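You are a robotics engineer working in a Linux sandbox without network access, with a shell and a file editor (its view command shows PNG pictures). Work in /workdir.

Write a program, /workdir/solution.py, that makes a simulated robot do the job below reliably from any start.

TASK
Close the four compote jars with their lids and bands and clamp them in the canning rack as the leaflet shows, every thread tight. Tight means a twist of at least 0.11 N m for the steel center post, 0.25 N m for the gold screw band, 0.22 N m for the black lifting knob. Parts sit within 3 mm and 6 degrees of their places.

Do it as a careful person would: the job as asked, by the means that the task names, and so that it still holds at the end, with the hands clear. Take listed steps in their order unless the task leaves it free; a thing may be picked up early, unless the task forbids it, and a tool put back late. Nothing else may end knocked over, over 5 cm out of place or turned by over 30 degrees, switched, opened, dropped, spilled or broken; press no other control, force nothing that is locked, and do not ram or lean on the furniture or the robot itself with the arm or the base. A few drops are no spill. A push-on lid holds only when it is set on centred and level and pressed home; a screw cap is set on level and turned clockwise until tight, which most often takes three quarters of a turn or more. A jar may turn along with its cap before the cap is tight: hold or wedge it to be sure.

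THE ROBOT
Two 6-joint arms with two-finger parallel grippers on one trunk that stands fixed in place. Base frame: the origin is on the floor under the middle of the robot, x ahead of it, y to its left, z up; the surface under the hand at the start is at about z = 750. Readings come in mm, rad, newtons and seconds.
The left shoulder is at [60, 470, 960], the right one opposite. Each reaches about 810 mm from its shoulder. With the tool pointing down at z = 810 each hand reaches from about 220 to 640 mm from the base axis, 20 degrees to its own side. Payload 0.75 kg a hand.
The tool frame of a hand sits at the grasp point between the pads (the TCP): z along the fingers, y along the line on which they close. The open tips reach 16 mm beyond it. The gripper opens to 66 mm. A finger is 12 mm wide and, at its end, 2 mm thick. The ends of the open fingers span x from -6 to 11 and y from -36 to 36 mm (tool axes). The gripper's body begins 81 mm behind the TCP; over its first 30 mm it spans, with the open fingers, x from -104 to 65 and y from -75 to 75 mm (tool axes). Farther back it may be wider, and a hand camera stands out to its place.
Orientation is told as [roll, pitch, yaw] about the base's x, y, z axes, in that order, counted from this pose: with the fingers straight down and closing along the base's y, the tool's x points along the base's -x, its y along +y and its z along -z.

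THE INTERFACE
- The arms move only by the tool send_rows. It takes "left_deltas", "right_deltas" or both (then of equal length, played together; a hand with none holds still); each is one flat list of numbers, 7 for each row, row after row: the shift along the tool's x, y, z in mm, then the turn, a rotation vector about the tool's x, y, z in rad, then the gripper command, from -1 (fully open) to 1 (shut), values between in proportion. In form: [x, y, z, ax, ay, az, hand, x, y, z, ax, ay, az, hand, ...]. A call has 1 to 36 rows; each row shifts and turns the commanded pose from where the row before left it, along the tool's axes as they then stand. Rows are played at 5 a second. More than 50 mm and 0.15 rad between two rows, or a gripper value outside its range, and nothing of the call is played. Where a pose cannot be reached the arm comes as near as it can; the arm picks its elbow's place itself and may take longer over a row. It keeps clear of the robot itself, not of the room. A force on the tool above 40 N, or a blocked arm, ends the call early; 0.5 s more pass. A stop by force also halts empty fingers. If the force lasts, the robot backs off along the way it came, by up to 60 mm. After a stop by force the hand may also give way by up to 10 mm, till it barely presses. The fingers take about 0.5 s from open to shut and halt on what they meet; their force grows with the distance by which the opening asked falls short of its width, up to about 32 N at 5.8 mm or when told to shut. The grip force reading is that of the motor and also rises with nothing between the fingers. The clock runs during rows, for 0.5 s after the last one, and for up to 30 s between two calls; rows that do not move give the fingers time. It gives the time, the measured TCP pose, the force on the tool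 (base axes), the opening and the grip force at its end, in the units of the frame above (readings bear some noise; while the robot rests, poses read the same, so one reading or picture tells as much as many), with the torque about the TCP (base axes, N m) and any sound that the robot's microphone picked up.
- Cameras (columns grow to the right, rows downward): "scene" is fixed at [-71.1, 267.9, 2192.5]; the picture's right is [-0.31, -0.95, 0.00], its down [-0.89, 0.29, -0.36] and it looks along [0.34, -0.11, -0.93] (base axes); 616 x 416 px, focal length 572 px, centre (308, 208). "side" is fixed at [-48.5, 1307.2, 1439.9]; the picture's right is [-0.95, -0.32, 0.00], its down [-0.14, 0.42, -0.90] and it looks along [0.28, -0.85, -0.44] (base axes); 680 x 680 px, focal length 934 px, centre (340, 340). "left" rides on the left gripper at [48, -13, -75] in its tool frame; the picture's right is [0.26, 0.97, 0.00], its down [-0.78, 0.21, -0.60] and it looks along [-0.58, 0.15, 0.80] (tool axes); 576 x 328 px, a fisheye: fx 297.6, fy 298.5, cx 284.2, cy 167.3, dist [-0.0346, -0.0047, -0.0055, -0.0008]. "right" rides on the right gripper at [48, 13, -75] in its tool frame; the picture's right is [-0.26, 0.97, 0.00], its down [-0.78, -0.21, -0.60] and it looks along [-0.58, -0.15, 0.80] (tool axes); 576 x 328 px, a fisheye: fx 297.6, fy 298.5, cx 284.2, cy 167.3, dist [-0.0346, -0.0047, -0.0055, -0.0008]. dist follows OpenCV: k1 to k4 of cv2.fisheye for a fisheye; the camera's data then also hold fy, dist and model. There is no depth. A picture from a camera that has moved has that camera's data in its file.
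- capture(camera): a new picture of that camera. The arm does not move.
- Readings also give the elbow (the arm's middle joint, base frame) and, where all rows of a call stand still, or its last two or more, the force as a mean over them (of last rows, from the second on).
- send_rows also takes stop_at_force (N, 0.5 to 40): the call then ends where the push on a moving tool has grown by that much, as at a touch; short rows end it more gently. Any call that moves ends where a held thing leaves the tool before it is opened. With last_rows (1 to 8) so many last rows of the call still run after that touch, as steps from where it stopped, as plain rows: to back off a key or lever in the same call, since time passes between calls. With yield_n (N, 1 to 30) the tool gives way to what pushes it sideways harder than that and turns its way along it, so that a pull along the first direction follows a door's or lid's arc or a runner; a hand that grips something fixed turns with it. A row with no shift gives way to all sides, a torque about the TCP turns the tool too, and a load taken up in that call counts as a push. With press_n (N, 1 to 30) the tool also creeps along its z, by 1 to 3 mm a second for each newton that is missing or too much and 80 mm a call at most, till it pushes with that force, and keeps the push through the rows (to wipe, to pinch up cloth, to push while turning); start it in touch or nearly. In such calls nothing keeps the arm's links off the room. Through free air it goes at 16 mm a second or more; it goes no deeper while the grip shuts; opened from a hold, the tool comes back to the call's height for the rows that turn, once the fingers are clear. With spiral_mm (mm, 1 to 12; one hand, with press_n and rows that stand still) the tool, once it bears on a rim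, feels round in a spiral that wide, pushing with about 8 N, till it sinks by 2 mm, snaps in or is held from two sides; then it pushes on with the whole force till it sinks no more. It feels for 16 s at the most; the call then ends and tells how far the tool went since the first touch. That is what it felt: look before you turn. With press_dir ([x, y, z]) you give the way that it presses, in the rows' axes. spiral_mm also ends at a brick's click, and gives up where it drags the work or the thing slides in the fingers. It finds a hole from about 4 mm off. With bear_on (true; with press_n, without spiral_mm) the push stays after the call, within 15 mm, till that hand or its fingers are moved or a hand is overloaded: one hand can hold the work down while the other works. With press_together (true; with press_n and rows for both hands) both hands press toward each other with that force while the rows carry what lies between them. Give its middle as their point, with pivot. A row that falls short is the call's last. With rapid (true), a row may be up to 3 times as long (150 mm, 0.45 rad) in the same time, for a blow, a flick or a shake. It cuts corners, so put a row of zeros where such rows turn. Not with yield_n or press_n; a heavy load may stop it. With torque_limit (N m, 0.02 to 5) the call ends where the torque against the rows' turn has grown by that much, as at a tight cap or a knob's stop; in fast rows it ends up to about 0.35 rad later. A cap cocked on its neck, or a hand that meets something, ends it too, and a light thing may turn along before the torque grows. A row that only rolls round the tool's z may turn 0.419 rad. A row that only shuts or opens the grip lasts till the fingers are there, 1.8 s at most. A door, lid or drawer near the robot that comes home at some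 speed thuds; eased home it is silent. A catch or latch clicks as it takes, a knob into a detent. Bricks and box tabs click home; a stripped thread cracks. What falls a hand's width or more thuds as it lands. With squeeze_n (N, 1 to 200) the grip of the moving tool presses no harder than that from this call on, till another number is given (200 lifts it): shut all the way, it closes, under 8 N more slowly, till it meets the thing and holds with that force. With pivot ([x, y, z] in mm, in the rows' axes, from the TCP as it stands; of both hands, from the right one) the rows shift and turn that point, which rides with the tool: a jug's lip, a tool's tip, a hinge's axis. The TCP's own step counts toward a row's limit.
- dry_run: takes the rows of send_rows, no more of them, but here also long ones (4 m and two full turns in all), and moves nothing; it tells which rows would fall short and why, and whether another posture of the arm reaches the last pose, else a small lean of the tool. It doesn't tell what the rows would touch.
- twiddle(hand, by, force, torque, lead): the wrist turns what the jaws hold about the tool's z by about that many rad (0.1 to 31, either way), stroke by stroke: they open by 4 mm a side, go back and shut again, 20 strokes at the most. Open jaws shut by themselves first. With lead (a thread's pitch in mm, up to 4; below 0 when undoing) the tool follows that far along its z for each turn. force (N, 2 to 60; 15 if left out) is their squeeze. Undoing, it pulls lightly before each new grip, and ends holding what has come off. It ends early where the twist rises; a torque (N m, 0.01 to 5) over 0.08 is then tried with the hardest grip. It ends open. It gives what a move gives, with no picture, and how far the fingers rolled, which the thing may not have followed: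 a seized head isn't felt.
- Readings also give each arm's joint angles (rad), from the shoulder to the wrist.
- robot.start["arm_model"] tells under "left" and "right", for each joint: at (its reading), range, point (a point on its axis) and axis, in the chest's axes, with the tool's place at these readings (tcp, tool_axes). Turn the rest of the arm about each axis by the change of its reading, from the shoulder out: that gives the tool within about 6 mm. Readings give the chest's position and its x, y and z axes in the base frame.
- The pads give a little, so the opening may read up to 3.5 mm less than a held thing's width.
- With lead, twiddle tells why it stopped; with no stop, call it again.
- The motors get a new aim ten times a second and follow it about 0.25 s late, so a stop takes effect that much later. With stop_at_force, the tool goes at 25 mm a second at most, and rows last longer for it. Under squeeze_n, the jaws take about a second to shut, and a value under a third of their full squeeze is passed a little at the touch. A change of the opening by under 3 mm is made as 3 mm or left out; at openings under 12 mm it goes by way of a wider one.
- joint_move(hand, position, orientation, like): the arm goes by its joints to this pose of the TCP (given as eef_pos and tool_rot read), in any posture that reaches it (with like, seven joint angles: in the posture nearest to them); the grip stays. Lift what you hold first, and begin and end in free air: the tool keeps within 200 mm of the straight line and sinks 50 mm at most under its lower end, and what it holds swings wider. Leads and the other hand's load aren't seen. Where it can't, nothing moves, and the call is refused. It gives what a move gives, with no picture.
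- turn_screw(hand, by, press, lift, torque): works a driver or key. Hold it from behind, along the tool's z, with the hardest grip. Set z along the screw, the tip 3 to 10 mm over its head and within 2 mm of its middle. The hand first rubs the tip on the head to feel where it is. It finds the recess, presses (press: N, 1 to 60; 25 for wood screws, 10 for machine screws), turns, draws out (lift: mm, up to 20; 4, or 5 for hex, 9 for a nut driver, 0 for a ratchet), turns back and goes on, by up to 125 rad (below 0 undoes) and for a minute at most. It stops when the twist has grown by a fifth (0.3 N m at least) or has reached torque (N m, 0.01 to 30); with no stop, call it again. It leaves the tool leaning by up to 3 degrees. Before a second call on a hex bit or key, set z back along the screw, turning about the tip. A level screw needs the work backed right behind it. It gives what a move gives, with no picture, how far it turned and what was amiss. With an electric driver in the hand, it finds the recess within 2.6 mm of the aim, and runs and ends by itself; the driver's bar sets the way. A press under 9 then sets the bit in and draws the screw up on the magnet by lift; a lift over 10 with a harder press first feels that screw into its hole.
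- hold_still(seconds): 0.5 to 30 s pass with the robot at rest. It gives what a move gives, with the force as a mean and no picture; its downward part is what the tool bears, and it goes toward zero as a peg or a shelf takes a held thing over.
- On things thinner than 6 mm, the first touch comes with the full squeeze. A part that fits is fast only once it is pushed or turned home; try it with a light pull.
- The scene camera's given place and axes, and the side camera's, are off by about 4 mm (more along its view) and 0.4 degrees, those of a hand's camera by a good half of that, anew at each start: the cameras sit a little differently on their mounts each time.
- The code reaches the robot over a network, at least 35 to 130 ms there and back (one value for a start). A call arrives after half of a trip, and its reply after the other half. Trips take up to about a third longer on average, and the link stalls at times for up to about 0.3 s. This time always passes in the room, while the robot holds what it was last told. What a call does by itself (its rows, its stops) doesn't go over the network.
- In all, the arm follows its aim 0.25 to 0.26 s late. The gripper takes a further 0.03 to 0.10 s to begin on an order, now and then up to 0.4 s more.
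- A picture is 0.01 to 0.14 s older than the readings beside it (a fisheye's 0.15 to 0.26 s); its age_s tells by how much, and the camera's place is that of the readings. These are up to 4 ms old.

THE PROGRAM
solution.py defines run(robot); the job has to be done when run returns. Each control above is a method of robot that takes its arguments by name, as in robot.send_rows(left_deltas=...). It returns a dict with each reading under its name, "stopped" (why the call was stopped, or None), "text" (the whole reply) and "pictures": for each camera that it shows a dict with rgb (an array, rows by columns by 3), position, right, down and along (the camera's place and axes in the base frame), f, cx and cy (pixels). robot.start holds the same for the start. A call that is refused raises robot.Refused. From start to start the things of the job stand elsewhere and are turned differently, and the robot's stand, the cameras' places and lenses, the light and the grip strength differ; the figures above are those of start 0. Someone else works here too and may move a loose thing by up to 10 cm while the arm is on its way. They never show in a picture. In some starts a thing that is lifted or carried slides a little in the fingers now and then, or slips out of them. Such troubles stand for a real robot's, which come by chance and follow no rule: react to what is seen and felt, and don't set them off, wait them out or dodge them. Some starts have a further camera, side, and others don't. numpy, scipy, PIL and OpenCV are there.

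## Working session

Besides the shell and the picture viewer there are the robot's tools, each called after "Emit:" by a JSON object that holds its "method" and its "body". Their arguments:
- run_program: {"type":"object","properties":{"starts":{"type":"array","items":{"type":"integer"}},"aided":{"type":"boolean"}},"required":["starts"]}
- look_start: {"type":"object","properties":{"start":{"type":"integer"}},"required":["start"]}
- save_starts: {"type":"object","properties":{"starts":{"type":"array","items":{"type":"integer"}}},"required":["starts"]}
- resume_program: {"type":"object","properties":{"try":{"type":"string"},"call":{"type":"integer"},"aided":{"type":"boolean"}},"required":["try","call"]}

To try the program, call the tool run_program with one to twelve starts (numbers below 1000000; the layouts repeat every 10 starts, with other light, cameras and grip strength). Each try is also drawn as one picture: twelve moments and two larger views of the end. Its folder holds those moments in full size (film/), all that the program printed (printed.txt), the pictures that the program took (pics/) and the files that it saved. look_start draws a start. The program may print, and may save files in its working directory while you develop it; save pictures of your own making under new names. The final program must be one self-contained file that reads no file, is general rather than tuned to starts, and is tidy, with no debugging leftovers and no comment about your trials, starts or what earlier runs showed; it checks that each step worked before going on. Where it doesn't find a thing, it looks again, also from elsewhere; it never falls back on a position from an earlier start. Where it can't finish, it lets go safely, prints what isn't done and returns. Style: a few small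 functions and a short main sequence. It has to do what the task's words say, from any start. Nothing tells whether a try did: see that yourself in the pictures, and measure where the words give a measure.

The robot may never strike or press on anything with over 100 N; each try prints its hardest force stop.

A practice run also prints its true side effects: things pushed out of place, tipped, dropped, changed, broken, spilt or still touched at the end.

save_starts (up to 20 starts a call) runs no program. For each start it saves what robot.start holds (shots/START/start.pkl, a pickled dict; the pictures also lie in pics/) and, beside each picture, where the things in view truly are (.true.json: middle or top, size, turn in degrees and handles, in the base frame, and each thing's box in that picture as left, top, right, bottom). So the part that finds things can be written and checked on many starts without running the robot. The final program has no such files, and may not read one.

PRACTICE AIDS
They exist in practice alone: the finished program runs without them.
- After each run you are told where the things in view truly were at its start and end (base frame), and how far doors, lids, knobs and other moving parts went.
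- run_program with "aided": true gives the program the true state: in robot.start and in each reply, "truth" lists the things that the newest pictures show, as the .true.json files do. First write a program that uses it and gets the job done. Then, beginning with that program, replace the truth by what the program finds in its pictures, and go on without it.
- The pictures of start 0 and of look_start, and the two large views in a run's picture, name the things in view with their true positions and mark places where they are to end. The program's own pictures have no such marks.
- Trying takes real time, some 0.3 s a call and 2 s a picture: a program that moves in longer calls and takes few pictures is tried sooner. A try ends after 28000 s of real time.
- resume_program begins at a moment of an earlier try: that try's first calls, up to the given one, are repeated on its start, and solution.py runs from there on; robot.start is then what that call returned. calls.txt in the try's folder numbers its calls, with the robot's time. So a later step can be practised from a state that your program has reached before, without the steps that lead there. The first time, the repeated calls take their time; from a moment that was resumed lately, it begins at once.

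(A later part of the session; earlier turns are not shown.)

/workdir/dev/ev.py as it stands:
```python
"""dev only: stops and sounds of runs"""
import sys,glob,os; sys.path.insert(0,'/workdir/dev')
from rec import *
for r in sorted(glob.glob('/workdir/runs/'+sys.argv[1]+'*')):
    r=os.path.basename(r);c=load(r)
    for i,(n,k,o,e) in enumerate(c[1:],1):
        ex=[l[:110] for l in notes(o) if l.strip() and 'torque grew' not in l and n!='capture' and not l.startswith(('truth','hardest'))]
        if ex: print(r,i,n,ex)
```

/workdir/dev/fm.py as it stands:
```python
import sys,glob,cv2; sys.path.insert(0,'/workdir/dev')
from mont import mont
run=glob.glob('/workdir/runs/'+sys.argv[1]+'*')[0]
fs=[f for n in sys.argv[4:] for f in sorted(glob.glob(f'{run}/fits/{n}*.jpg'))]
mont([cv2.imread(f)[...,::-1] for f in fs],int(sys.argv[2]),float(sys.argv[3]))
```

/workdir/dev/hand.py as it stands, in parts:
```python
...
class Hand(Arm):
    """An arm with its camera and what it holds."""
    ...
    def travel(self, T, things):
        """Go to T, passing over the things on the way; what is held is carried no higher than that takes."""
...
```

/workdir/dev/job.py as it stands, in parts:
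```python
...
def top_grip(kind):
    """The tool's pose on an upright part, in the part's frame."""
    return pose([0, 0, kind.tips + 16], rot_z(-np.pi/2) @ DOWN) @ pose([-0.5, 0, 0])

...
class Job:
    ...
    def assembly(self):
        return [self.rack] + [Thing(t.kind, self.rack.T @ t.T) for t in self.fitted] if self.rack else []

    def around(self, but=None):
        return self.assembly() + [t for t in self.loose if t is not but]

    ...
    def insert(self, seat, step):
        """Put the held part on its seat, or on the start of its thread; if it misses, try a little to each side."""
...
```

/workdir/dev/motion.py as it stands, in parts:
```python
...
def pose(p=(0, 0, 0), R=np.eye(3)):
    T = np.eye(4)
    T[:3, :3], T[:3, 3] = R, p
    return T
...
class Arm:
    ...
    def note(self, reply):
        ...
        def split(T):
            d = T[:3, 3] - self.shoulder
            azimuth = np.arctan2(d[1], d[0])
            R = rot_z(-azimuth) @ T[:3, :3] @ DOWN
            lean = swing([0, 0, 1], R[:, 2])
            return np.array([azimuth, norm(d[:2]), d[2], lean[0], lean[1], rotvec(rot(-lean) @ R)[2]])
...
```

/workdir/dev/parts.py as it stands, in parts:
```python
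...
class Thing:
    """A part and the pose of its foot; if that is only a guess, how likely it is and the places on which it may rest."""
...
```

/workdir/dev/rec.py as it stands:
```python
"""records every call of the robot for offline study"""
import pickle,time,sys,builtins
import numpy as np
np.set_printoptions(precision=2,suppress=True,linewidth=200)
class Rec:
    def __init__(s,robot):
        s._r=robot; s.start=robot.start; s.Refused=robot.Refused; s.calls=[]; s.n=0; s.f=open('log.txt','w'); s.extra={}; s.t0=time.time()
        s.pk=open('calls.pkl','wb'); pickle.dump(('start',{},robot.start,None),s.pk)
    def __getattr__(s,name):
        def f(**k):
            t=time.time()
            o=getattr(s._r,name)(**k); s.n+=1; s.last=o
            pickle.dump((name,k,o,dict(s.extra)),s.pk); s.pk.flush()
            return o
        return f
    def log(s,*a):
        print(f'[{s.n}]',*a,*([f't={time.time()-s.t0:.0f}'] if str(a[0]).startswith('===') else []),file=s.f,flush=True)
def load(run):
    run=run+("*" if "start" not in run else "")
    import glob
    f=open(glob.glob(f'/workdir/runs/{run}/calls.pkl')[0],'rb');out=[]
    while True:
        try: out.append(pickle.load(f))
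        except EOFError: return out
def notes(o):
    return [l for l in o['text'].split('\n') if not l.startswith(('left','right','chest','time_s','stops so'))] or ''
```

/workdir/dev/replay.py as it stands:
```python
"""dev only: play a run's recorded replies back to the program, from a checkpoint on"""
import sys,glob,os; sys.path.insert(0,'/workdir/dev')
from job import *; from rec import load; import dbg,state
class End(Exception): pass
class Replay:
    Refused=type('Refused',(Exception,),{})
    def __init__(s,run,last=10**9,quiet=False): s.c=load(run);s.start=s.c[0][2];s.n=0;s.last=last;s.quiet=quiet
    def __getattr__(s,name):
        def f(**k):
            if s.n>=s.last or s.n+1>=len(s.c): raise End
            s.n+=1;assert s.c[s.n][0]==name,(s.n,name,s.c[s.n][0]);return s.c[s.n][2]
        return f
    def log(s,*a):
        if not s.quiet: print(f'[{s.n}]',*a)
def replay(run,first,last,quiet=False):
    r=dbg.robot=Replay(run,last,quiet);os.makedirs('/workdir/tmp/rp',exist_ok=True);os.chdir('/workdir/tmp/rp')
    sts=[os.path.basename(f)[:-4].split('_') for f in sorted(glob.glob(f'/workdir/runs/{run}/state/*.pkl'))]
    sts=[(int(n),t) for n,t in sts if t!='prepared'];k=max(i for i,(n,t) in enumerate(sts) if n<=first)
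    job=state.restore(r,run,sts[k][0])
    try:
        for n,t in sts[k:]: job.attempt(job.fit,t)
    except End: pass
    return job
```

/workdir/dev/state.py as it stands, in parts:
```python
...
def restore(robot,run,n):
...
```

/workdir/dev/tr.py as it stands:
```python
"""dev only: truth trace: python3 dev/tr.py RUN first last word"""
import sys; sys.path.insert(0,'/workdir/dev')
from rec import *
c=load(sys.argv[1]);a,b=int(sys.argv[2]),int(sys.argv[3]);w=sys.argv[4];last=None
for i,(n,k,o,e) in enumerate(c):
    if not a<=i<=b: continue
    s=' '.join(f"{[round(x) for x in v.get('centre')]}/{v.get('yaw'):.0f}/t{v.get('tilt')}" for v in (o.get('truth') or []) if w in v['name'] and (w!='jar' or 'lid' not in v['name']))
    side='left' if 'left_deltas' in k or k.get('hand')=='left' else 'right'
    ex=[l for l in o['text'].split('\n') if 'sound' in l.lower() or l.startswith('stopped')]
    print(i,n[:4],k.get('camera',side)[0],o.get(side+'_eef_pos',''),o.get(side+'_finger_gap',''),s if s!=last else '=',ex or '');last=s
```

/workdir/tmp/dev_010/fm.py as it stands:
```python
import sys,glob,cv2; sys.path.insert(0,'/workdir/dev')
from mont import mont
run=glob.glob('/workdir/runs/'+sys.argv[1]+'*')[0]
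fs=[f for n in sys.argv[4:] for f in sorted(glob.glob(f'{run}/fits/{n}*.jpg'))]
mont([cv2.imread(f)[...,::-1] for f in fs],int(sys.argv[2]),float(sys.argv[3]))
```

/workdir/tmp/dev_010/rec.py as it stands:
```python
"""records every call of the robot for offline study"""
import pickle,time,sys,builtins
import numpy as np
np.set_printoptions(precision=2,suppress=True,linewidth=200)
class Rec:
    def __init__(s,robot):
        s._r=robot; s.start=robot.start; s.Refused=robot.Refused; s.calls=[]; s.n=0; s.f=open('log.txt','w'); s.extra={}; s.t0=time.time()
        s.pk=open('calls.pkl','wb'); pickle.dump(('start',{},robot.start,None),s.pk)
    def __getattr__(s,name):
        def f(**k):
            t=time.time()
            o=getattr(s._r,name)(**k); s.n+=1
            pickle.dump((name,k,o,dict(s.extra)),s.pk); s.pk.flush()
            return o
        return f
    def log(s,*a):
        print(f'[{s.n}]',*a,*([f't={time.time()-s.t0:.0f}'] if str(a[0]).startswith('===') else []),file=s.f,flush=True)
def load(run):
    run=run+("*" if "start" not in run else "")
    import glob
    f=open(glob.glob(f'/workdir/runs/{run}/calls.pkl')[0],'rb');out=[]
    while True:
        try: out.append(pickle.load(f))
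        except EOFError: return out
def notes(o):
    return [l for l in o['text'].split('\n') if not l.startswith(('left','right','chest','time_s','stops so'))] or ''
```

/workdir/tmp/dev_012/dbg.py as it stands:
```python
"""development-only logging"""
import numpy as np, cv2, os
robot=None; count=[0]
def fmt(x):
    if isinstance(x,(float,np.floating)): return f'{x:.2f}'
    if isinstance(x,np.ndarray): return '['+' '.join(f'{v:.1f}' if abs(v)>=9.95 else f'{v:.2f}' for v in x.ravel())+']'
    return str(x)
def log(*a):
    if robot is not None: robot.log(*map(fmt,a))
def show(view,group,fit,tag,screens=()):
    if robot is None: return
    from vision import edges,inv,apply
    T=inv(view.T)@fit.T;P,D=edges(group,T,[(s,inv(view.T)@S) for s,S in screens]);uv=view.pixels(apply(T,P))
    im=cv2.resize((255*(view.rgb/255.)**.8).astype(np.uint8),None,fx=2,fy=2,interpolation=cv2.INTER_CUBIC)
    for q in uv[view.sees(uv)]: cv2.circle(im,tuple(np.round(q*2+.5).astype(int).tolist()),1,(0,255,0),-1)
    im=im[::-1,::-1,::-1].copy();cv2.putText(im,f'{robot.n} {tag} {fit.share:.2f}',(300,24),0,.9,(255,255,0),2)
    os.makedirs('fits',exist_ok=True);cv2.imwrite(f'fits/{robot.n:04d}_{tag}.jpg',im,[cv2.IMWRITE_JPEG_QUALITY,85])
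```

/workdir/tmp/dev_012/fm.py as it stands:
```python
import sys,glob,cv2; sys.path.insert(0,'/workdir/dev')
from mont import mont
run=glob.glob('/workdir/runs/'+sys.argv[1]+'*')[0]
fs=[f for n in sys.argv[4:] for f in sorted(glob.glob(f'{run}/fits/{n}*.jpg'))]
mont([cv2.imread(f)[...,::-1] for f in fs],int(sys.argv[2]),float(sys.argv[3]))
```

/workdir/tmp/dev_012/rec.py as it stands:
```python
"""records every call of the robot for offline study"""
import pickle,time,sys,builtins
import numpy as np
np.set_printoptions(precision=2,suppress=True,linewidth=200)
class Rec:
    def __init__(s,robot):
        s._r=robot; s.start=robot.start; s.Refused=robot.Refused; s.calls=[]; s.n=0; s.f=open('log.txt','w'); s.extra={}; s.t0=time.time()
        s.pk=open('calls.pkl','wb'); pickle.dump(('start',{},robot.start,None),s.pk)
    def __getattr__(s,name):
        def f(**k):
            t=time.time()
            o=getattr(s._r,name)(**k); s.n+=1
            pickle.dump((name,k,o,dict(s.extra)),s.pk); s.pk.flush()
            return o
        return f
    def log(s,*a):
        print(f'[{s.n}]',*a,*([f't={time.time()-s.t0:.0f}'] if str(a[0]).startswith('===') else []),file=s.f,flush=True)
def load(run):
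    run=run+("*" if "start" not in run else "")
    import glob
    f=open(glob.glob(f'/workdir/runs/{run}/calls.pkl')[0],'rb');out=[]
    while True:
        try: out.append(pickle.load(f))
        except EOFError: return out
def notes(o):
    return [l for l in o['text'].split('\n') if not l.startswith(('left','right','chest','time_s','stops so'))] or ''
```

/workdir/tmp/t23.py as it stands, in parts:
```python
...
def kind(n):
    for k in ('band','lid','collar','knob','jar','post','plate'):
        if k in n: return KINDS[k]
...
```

View /workdir/tmp/a.png

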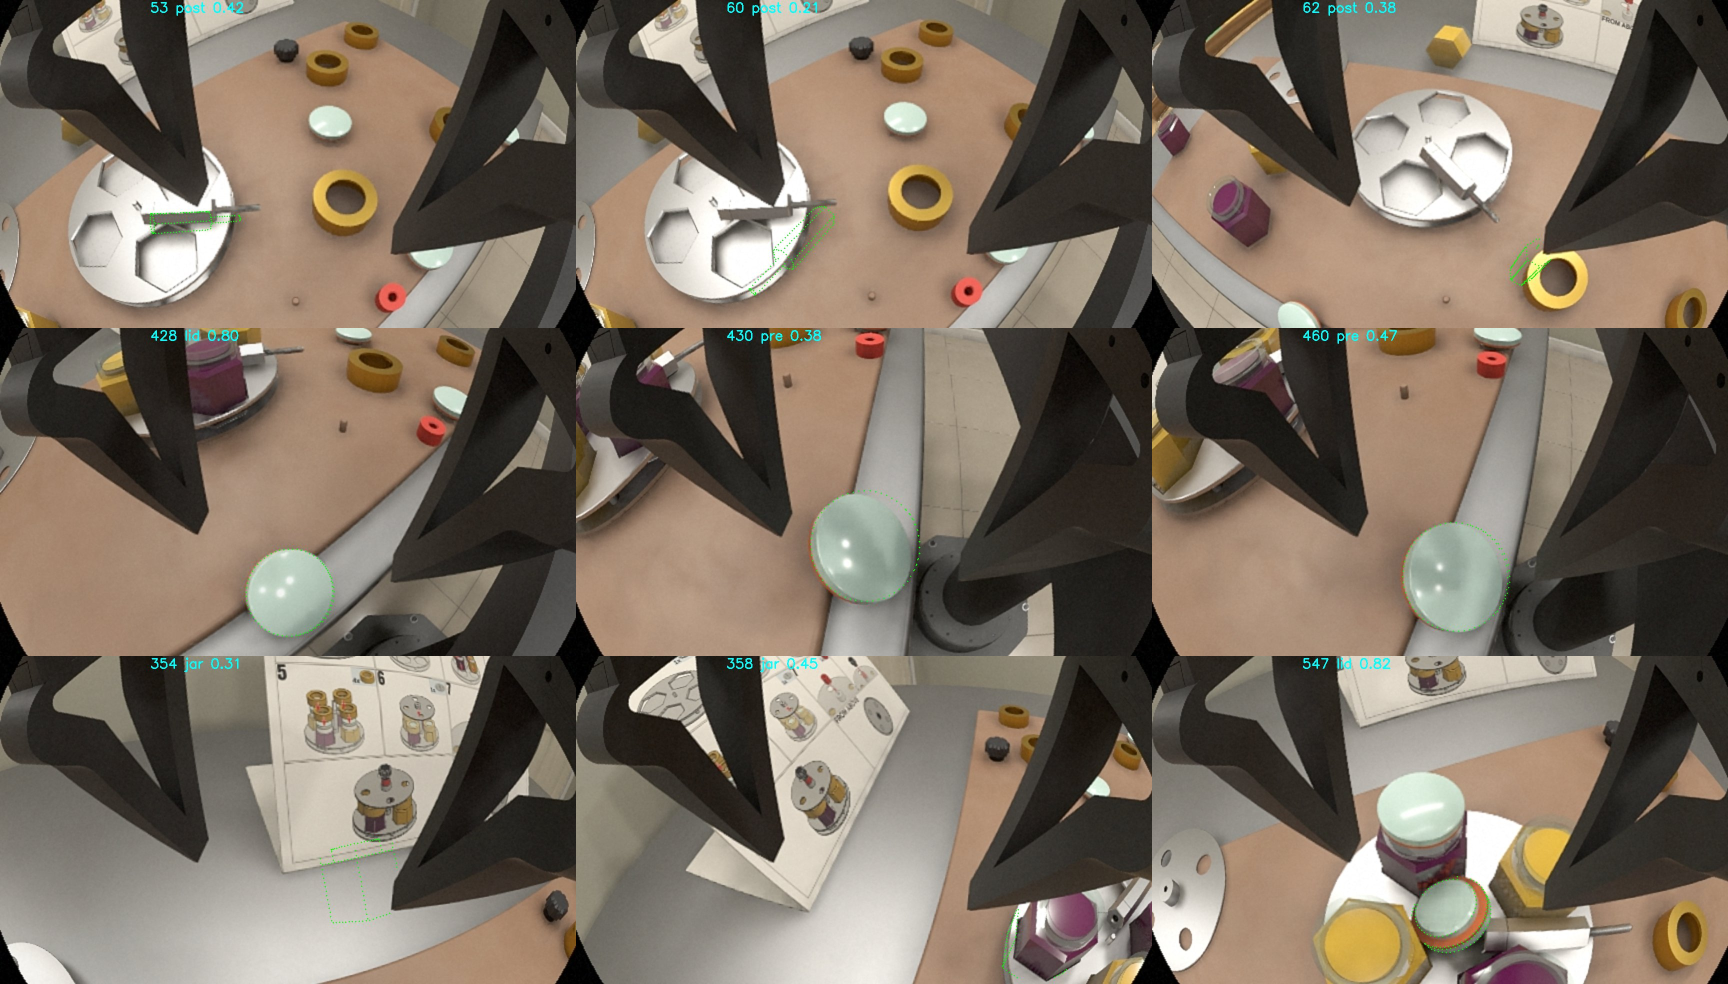

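```bash
cd /workdir; grep '^\[\(18[0-9]\)\]' runs/015_start67/log.txt | cut -c1-170 | grep -v 'travel\|survey'; grep '^\[\(52[0-9]\|53[0-9]\|54[0-9]\|55[0-6]\)\]' runs/015_start67/log.txt | cut -c1-170 | grep -v 'travel\|survey\|settled' | head -24; python3 dev/tr.py 015_start67 170 560 'apple' | grep -v '= *$' | awk '{print $1,$(NF-3),$(NF-2),$(NF-1),$NF}' | head -0; head -12 runs/015_start68/log.txt | cut -c1-250;  grep '^\[\(41[0-7]\)\]' runs/015_start68/log.txt | cut -c1-170; python3 dev/fm.py 015_start68 3 0.5 0004 0006 0008 0010 0417_held 0513_lid; cp tmp/a.png tmp/b.png;  python3 dev/fm.py 015_start67 3 0.5 0184_jar 0186 053 
```

```text
[182] lost jar [482.6 -124.3 868.8] [ 467. -127.  837.]0.97 [ 483. -124.  837.]0.00 [ 317. -202.  793.]0.48 [ 519. -125.  837.]0.10 [ 284. -243.  793.]0.08 [282. 220. 793
[184]   rack [0.34 -0.89 -0.58 -0.25 0.04 -0.25] 0.75 290 at [485.5 -177.8 761.8] [-0.18 -0.00 2.51]
[184]   upright jar [483.1 -124.6 765.8] 0.81 95
[184]   FIND jar [ 483. -125.  797.] t0 TRUE [481.0, -122.0, 798.0] t 0 
[184]   yellow 0.85
[184] === fit jar t=489
[186]   rack [0.65 -0.10 0.22 -0.07 0.00 0.06] 0.77 205 at [486.2 -177.8 762.0] [-0.25 -0.00 2.57]
[186]   sighted jar [-0.34 -0.02 -0.09 0.11 -0.01 -0.23] 0.67 109
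[186] === fit jar t=492
[521]   gripped True 43.00 [0.71 -0.21 21.7] [0.20 -0.70 4.20]
[521]   room 9.83
[523]   held [0.31 -0.21 -0.14 -0.36 0.48 -0.00] 0.81 52 at [0.40 -0.25 21.8] gap 43.00
[523]   rack [-0.02 0.08 -1.21 -0.11 0.01 0.45] 0.56 306 at [485.6 -178.0 761.1] [-0.41 0.02 3.10]
[524]   lined up 0 True [1.31 2.33 13.1 0.60 0.11 -0.31]
[525]   held [0.06 -0.04 -0.02 -0.30 -0.05 -0.00] 0.88 56 at [0.34 -0.29 21.8] gap 43.00
[525]   rack [0.29 -0.24 0.13 0.00 0.01 -0.14] 0.56 312 at [485.9 -178.2 761.2] [-0.41 0.03 2.96]
[527]   lined up 0 True [0.16 0.40 9.63 0.45 -0.04 -0.19]
[528]   enter [-0.02 0.10 9.30 0.34 -0.17 -0.08] [3.10 2.90 7.70]
[529]   down [0.01 0.11 9.22 0.33 -0.19 -0.07] [-3.20 -1.00 6.50]
[530]   press [-0.35 0.19 9.27 0.47 -0.22 -0.06] [3.90 3.10 12.4]
[532]   held [0.05 -0.00 0.07 -0.18 -0.47 -0.00] 0.83 53 at [0.29 -0.29 21.8] gap 43.00
[532]   rack [0.06 0.17 -0.03 0.03 0.07 -0.06] 0.54 296 at [486.0 -178.0 761.2] [-0.38 0.10 2.90]
[536]   lined up 1 True [0.35 0.99 9.81 0.26 0.35 -0.51]
[537]   enter [0.62 1.23 9.50 0.21 0.28 -0.45] [-4.90 -4.70 8.50]
[538]   down [0.68 1.22 9.59 0.10 0.31 -0.04] [-1.30 -1.70 7.00]
[539]   press [0.03 0.82 8.78 0.13 0.31 0.48] [6.10 4.90 12.7]
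[541]   held [0.25 0.33 0.45 1.40 -2.76 0.00] 0.83 52 at [0.04 0.05 21.3] gap 43.00
[541]   rack [-0.40 -0.43 0.04 -0.02 -0.01 -0.00] 0.55 300 at [485.6 -178.5 761.2] [-0.40 0.09 2.90]
[544]   lined up 2 True [-0.13 0.85 10.3 0.26 0.47 -0.42]
[545]   enter [-0.20 0.86 10.0 0.27 0.55 -0.45] [-1.50 -2.00 7.60]
[546]   down [0.09 1.11 9.88 0.20 0.25 -0.01] [-2.70 -3.40 9.10]
[547]   press [-0.09 1.34 9.28 0.26 0.03 0.14] [3.00 1.80 14.3]
[549]   held [0.48 -0.07 -0.31 0.16 -2.17 0.00] 0.77 49 at [-0.45 -0.01 21.6] gap 43.00
[2] travel left [140.0 710.0 1020.0] top 1020.00 err [-0.81 -1.43 0.97] None
[4] travel right [140.0 -710.0 1020.0] top 1047.23 err [-2.54 2.11 0.60] None
[5] survey plate(371,594)0.58 band(334,46)0.70 band(466,6)0.70 band(514,-203)0.64 band(412,-142)0.62 lid(591,-87)0.68 lid(321,-109)0.65 lid(621,33)0.65 lid(305,-201)0.35 collar(459,330)0.59 knob(584,-180)0.35 jar(651,404)0.48 jar(361,389)0.46 jar(518
[6] travel left [495.1 189.9 900.0] top 1020.97 err [-1.15 0.61 -2.78] None
[8] travel left [453.1 216.9 900.0] top 900.00 err [-0.49 -0.34 -8.48] None
[10] travel left [495.1 189.9 930.0] top 930.00 err [0.98 0.54 -0.83] None
[12] travel left [520.4 173.6 900.0] top 929.17 err [-0.08 1.40 -1.10] None
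[15] travel left [140.0 710.0 1020.0] top 1020.00 err [0.23 -2.81 3.13] None
[17] travel right [425.7 55.2 900.0] top 1020.60 err [-3.85 0.27 -4.89] None
[19] travel right [397.2 14.2 900.0] top 900.00 err [-1.84 1.45 -3.91] None
[21] travel right [425.7 55.2 930.0] top 930.00 err [0.11 0.45 -5.46] None
[23] travel right [442.9 79.8 900.0] top 924.54 err [0.72 1.21 1.78] None
[414]     settled 6
[415]   gripped True 42.60 [1.93 -0.11 24.5] [0.40 -1.50 -0.30]
[415]   room 20.46
[416] travel left [545.1 192.0 873.4] top 916.63 err [1.51 -0.72 -0.08] None
[417]   slid? 0.47 0.66 [3.51 -3.38 -2.38 -10.7 -9.25 0.29]
[417]   held [3.51 -3.38 -2.38 -10.7 -9.25 0.29] 0.66 37 at [-2.78 1.37 26.8] gap 42.60
[417]   print the lid has slid in the fingers: trying again
[417] !!! the lid has slid in the fingers
```

View /workdir/tmp/b.png

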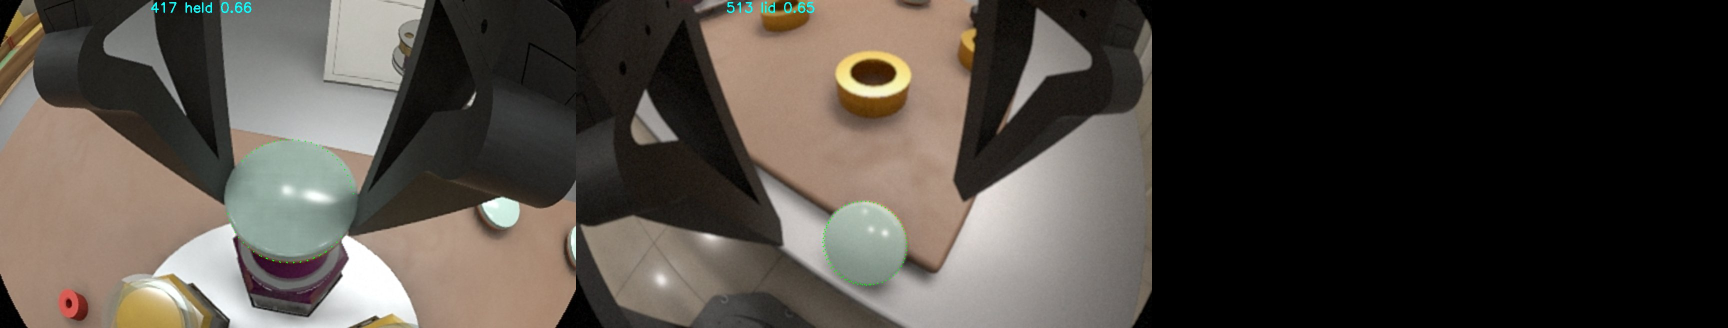

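```bash
cd /workdir; python3 dev/fm.py 015_start68 4 0.37 0007 0009 0011 0013 0018 0020 0022 0024; python3 - <<'E'
import sys; sys.path.insert(0,'/workdir/dev')
from rec import *
c=load('015_start67');last=None
for i,(n,k,o,e) in enumerate(c):
    for v in o.get('truth') or []:
        if v['name'].startswith('apple') and abs(v['centre'][0]-485)<20 and abs(v['centre'][1]+120)<20:
            s=(v['centre'],v['tilt'],v['yaw'])
            if s!=last and i<800: print(i,s)
            last=s
E
python3 dev/ev.py 015 | grep -v 'thud' | cut -c1-200 | head
```

```text
174 ([479.0, -123.0, 868.0], 0, 93.0)
175 ([481.0, -122.0, 798.0], 0, 93.0)
313 ([484.0, -128.0, 805.0], 18, 94.0)
486 ([484.0, -128.0, 804.0], 17, 93.0)
502 ([485.0, -127.0, 804.0], 18, 92.0)
503 ([493.0, -116.0, 803.0], 63, 116.0)
526 ([493.0, -115.0, 803.0], 64, 115.0)
527 ([493.0, -116.0, 803.0], 63, 115.0)
528 ([492.0, -116.0, 803.0], 63, 115.0)
529 ([492.0, -116.0, 803.0], 64, 115.0)
530 ([492.0, -116.0, 803.0], 64, 114.0)
542 ([492.0, -116.0, 803.0], 66, 115.0)
543 ([493.0, -115.0, 803.0], 67, 116.0)
544 ([492.0, -116.0, 803.0], 64, 114.0)
545 ([492.0, -116.0, 803.0], 65, 114.0)
552 ([490.0, -116.0, 802.0], 68, 115.0)
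554 ([490.0, -116.0, 802.0], 68, 114.0)
555 ([489.0, -116.0, 802.0], 67, 114.0)
561 ([489.0, -116.0, 802.0], 67, 113.0)
592 ([489.0, -116.0, 802.0], 67, 114.0)
601 ([489.0, -115.0, 802.0], 67, 114.0)
602 ([490.0, -115.0, 802.0], 68, 114.0)
603 ([490.0, -115.0, 803.0], 70, 115.0)
604 ([490.0, -115.0, 803.0], 71, 116.0)
605 ([491.0, -115.0, 803.0], 71, 116.0)
606 ([490.0, -115.0, 803.0], 70, 115.0)
607 ([490.0, -115.0, 802.0], 69, 115.0)
608 ([490.0, -115.0, 803.0], 71, 116.0)
609 ([490.0, -115.0, 802.0], 69, 115.0)
610 ([489.0, -115.0, 802.0], 67, 114.0)
671 ([490.0, -115.0, 802.0], 69, 115.0)
672 ([490.0, -115.0, 802.0], 67, 114.0)
673 ([489.0, -115.0, 802.0], 67, 114.0)
678 ([490.0, -115.0, 802.0], 67, 114.0)
679 ([489.0, -115.0, 802.0], 67, 114.0)
682 ([490.0, -115.0, 802.0], 67, 114.0)
684 ([489.0, -115.0, 802.0], 67, 114.0)
686 ([490.0, -115.0, 802.0], 67, 114.0)
688 ([489.0, -115.0, 802.0], 67, 114.0)
697 ([490.0, -115.0, 802.0], 67, 114.0)
718 ([490.0, -115.0, 802.0], 67, 113.0)
720 ([490.0, -115.0, 802.0], 67, 114.0)
794 ([490.0, -115.0, 802.0], 66, 113.0)
015_start60 464 send_rows ['stopped in row 3 (left hand): the force on the tool passed its limit at 40 N (the readings are from after the ']
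015_start67 1333 send_rows ['stopped in row 13 (right hand): the force on the tool passed its limit at 47 N (the readings are from after th']
```

View /workdir/tmp/a.png

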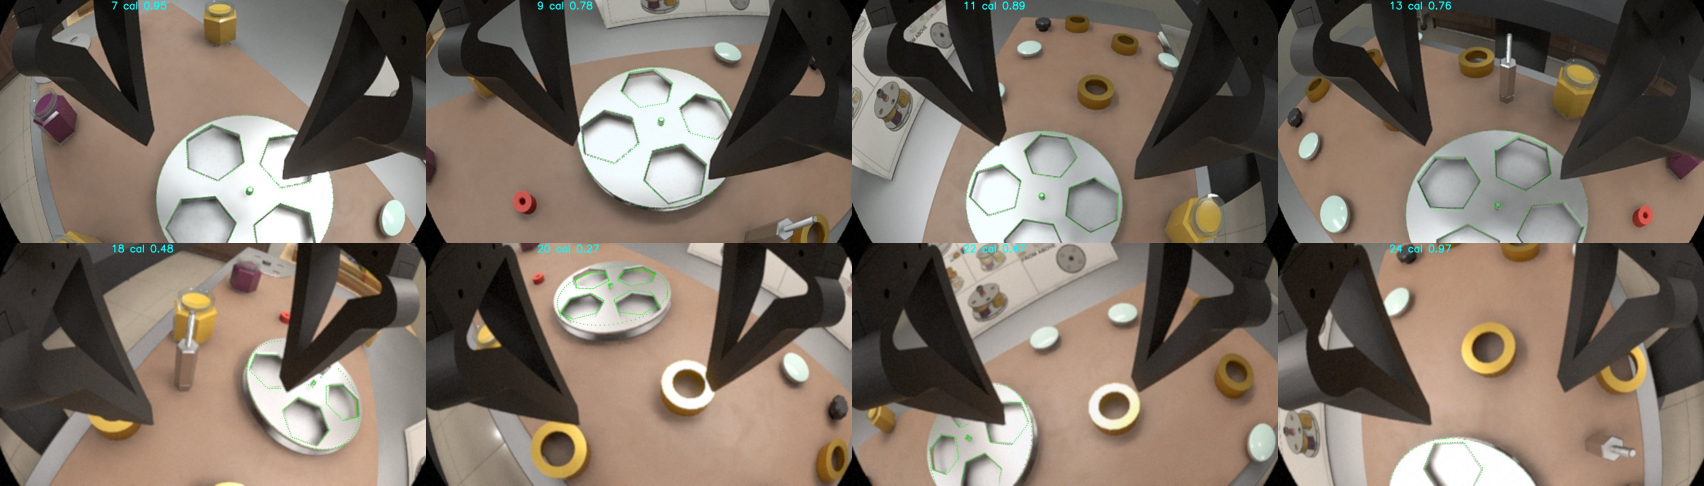

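```bash
cd /workdir; grep '^\[\(30[0-9]\|31[0-9]\|32[0-8]\)\]' runs/015_start67/log.txt | cut -c1-170 | grep -v 'survey\|settled'; python3 dev/fm.py 015_start67 3 0.5 0314_rack 0316_rack 0325_sight 0326_sight 0327_sight 0324_sight 0523_rack;  python3 dev/tr.py 015_start67 311 314 zzz
```

```text
[300]   set down [-0.58 -0.17 1.45] [-1.20 2.20 7.40] axis [-0.00 0.00 1.00]
[304] travel left [140.0 710.0 1020.0] top 1020.00 err [1.22 0.98 5.27] None
[305] travel right [360.3 4.14 884.0] top 1024.49 err [-0.54 2.74 2.47] None
[306]   upright jar [361.6 4.48 760.8] 0.66 127
[306]   FIND jar [362.   5. 792.] t0 TRUE [357.0, 6.0, 793.0] t 0 
[306]   yellow -0.64
[307] travel right [361.7 5.38 852.8] top 886.47 err [2.28 -0.05 4.32] None
[308]   again [-0.20 0.16 0.13] 0.63 122
[312]   gripped True 49.50 [0.58 -0.41 44.8] [-1.50 -3.90 1.60]
[312]   room 5.65
[313] travel right [538.7 -174.4 845.9] top 934.68 err [0.12 -2.94 -4.14] None
[314]   held [-0.22 -0.22 0.16 -0.12 0.59 -0.03] 0.69 107 at [0.88 -0.21 44.7] gap 49.50
[314]   rack [-1.12 -0.58 -1.22 -0.02 0.16 0.35] 0.51 176 at [484.9 -177.7 761.4] [0.04 0.23 2.96]
[315]   lined up 0 True [-1.12 -0.91 19.6 -0.27 0.25 0.08]
[316]   held [-1.13 0.18 0.19 0.21 1.15 0.12] 0.64 97 at [1.77 0.52 44.5] gap 49.50
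[316]   rack [0.83 0.13 1.02 -0.04 -0.15 0.00] 0.46 159 at [485.8 -177.5 762.4] [0.00 0.07 2.96]
[318]   lined up 0 True [-0.69 -0.99 16.3 -0.29 -0.20 -0.65]
[319]   enter [-0.81 -1.01 11.8 -0.30 -0.19 -0.68] [-1.00 -0.90 -0.60]
[320]   down [-1.36 -1.07 11.4 -0.22 -0.25 -0.43] [-7.30 -5.40 5.50]
[321]   press [-0.77 0.27 5.26 -0.08 -0.53 -0.12] [2.10 0.90 -0.30]
[322]   down [-0.55 -0.13 0.94 -0.28 -0.19 -0.31] [-4.00 -2.70 -1.00]
[323]   press [-0.56 -0.23 0.47 -0.34 -0.16 -0.07] [2.10 0.40 5.30]
[327]   rack [-0.00 0.12 0.25 0.11 0.08 0.02] 0.52 258 at [485.8 -177.4 762.6] [0.11 0.15 2.98]
[327]   sighted jar [0.09 -0.23 -0.38 0.00 0.45 -0.25] 0.63 102
[327] === fit jar t=818
311 send r [357.0, 8.8, 804.9] 66.0  
312 send r [357.3, 8.7, 804.8] 49.5 = 
313 send r [537.0, -172.6, 840.8] 49.5 = 
314 capt r   = 
```

View /workdir/tmp/a.png

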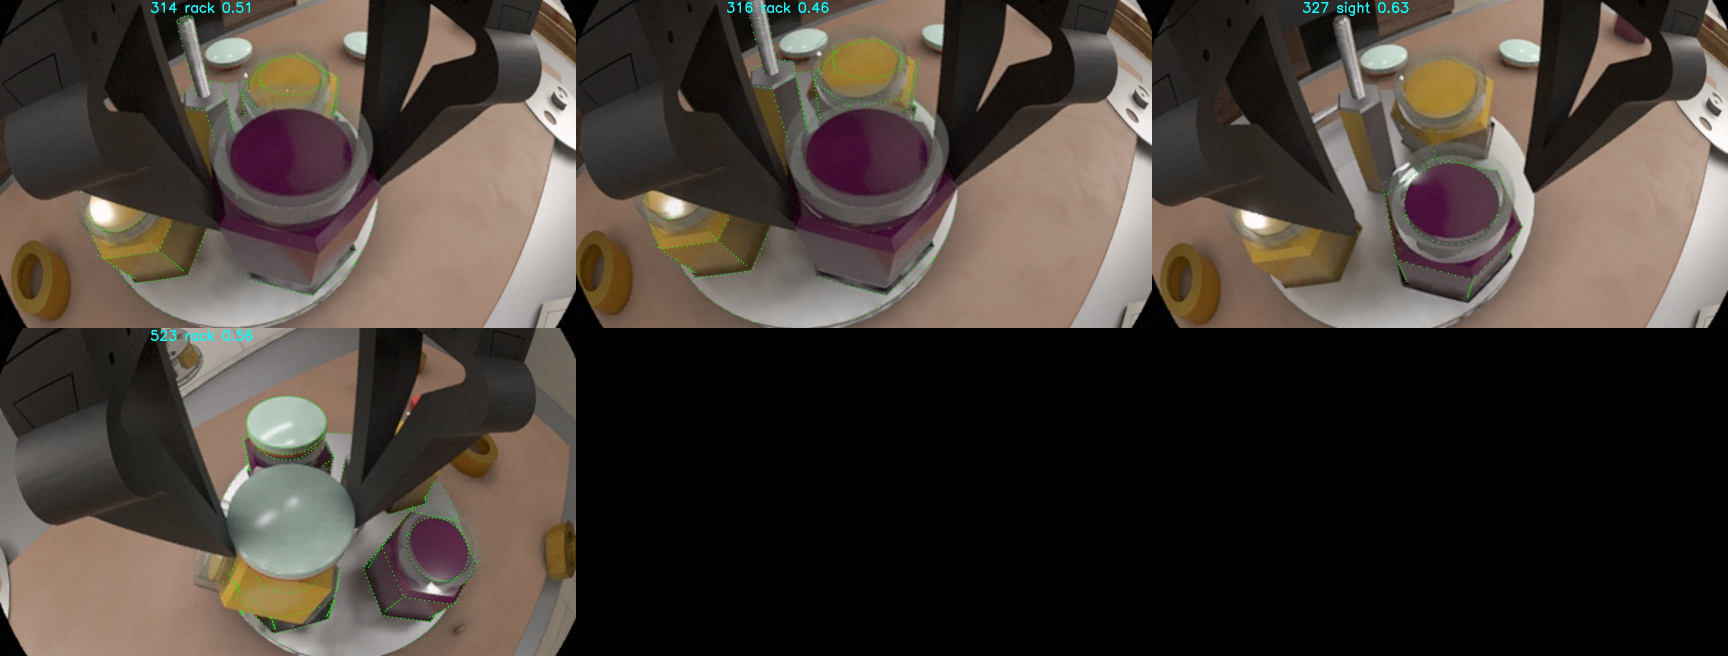

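```bash
cd /workdir; cat > tmp/t55.py <<'E'
import sys; sys.path.insert(0,'/workdir/dev')
from replay import *
import hand as H
tr0=H.Hand.trace
def trace(self,poses,**o):
    if dbg.robot.n==312:
        for T in poses:
            W=T@self.held.T;print(W[:3,3].round(),norm(W[:2,3]-[483,-125]).round())
        print('lead',np.degrees(self.lead).round(2))
    return tr0(self,poses,**o)
H.Hand.trace=trace
import harness
job=None
c=load('015_start67');print(c[313][2]['time_s']-c[312][2]['time_s'],len(c[313][1]['right_deltas'])/7)
r=dbg.robot=Replay('015_start67',314,True);os.makedirs('/workdir/tmp/rp',exist_ok=True);os.chdir('/workdir/tmp/rp')
print(sorted(os.listdir('/workdir/runs/015_start67/state')))
job=state.restore(r,'015_start67',int([f for f in sorted(os.listdir('/workdir/runs/015_start67/state')) if int(f[:4])>313][0][:4]))
h=job.builder;job.fitted.pop();h.note(c[312][2]);h.held=Thing(KINDS['jar'],pose([.58,-.41,44.8],inv(top_grip(KINDS['jar']))[:3,:3]));h.width=49.5;r.n=312;h.aim=h.read
h.travel(pose([538.7,-174.4,845.9],pose(R=Rotation.from_euler('xyz',c[313][2]['right_tool_rot']).as_matrix()@DOWN)[:3,:3]),job.around())
print([ (t.kind.name,t.T[:3,3].round(),round(t.top)) for t in job.assembly()])
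E
python3 tmp/t55.py
```

```text
5.300000000000068 23.0
['0026_prepared.pkl', '0064_post.pkl', '0162_jar.pkl', '0186_jar.pkl', '0260_jar.pkl', '0327_jar.pkl', '0404_lid.pkl', '0474_lid.pkl', '0776_lid.pkl', '1036_lid.pkl']
[361.   5. 784.] 178.0
[361.   5. 784.] 178.0
[375.  -4. 787.] 162.0
[388. -13. 787.] 147.0
[401. -23. 787.] 131.0
[414. -33. 787.] 116.0
[426. -43. 794.] 100.0
[438. -53. 817.] 85.0
[450. -64. 840.] 69.0
[461. -75. 841.] 54.0
[472. -87. 846.] 39.0
[483. -99. 846.] 26.0
[ 493. -111.  866.] 18.0
[ 504. -123.  889.] 21.0
[ 513. -136.  890.] 32.0
[ 523. -149.  890.] 46.0
[ 531. -162.  890.] 61.0
[ 540. -176.  866.] 76.0
[ 540. -176.  866.] 76.0
[ 540. -176.  845.] 76.0
[ 540. -176.  823.] 76.0
[ 540. -176.  801.] 76.0
lead [[-0.07 -2.8   0.14  0.26 -0.75 -0.12]
 [ 0.18 -1.16  0.63  0.32 -0.55  0.04]]
[('rack', array([ 486., -177.,  763.]), 790), ('post', array([ 486., -177.,  783.]), 879), ('jar', array([ 483., -124.,  768.]), 830), ('jar', array([ 488., -231.,  768.]), 830)]
```

```bash
cd /workdir; cat runs/015_*/log.txt runs/013_start4[0236]/log.txt | grep '] travel' | sed 's/.*err \[//;s/\].*//' | python3 -c "
import sys,numpy as np
a=np.array([[float(x) for x in l.split()] for l in sys.stdin]);print(len(a),np.percentile(a[:,2],[0,1,5,50,95,99,100]).round(1),np.percentile(np.hypot(a[:,0],a[:,1]),[50,95,99,100]).round(1))"; python3 dev/tr.py 015_start67 312 313 zzz; python3 - <<'E'
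import sys; sys.path.insert(0,'/workdir/dev')
from rec import *
c=load('015_start67');print(c[313][2]['text'][:900])
E
```

```text
1253 [-20.5 -13.9  -7.3   0.3   6.9  11.6  91.4] [  2.2   6.3  50.3 208.7]
312 send r [357.3, 8.7, 804.8] 49.5  
313 send r [537.0, -172.6, 840.8] 49.5 = 
time_s: 588.6
left_eef_pos: [136.3, 704.4, 1023.9]
left_tool_rot: [0.001, 0.014, 1.255]
left_force: [0.5, 1.7, -0.1]
left_moment: [0.04, 0.04, -0.03]
left_finger_gap: 66.0
left_finger_force: 0.1
left_joint angles: [-1.253, -0.354, 0.0, 2.053, -0.002, 1.457, 0.002]
left_elbow: [44.9, 424.2, 1261.9]
right_eef_pos: [537.0, -172.6, 840.8]
right_tool_rot: [0.024, 0.028, 2.679]
right_force: [1.9, 1.2, -0.3]
right_moment: [-0.09, 0.11, -0.01]
right_finger_gap: 49.5
right_finger_force: 32.8
right_joint angles: [0.571, 0.885, 0.0, 0.899, -0.038, 1.363, -2.1]
right_elbow: [287.0, -323.9, 1104.0]
right joints allow a turn about the tool's z of: [5.061, -0.873]
chest position: [0.1, 0.1, 960.1]
chest axes: [[1.0, 0.0, 0.0], [0.0, 1.0, 0.0], [0.0, 0.0, 1.0]]
```

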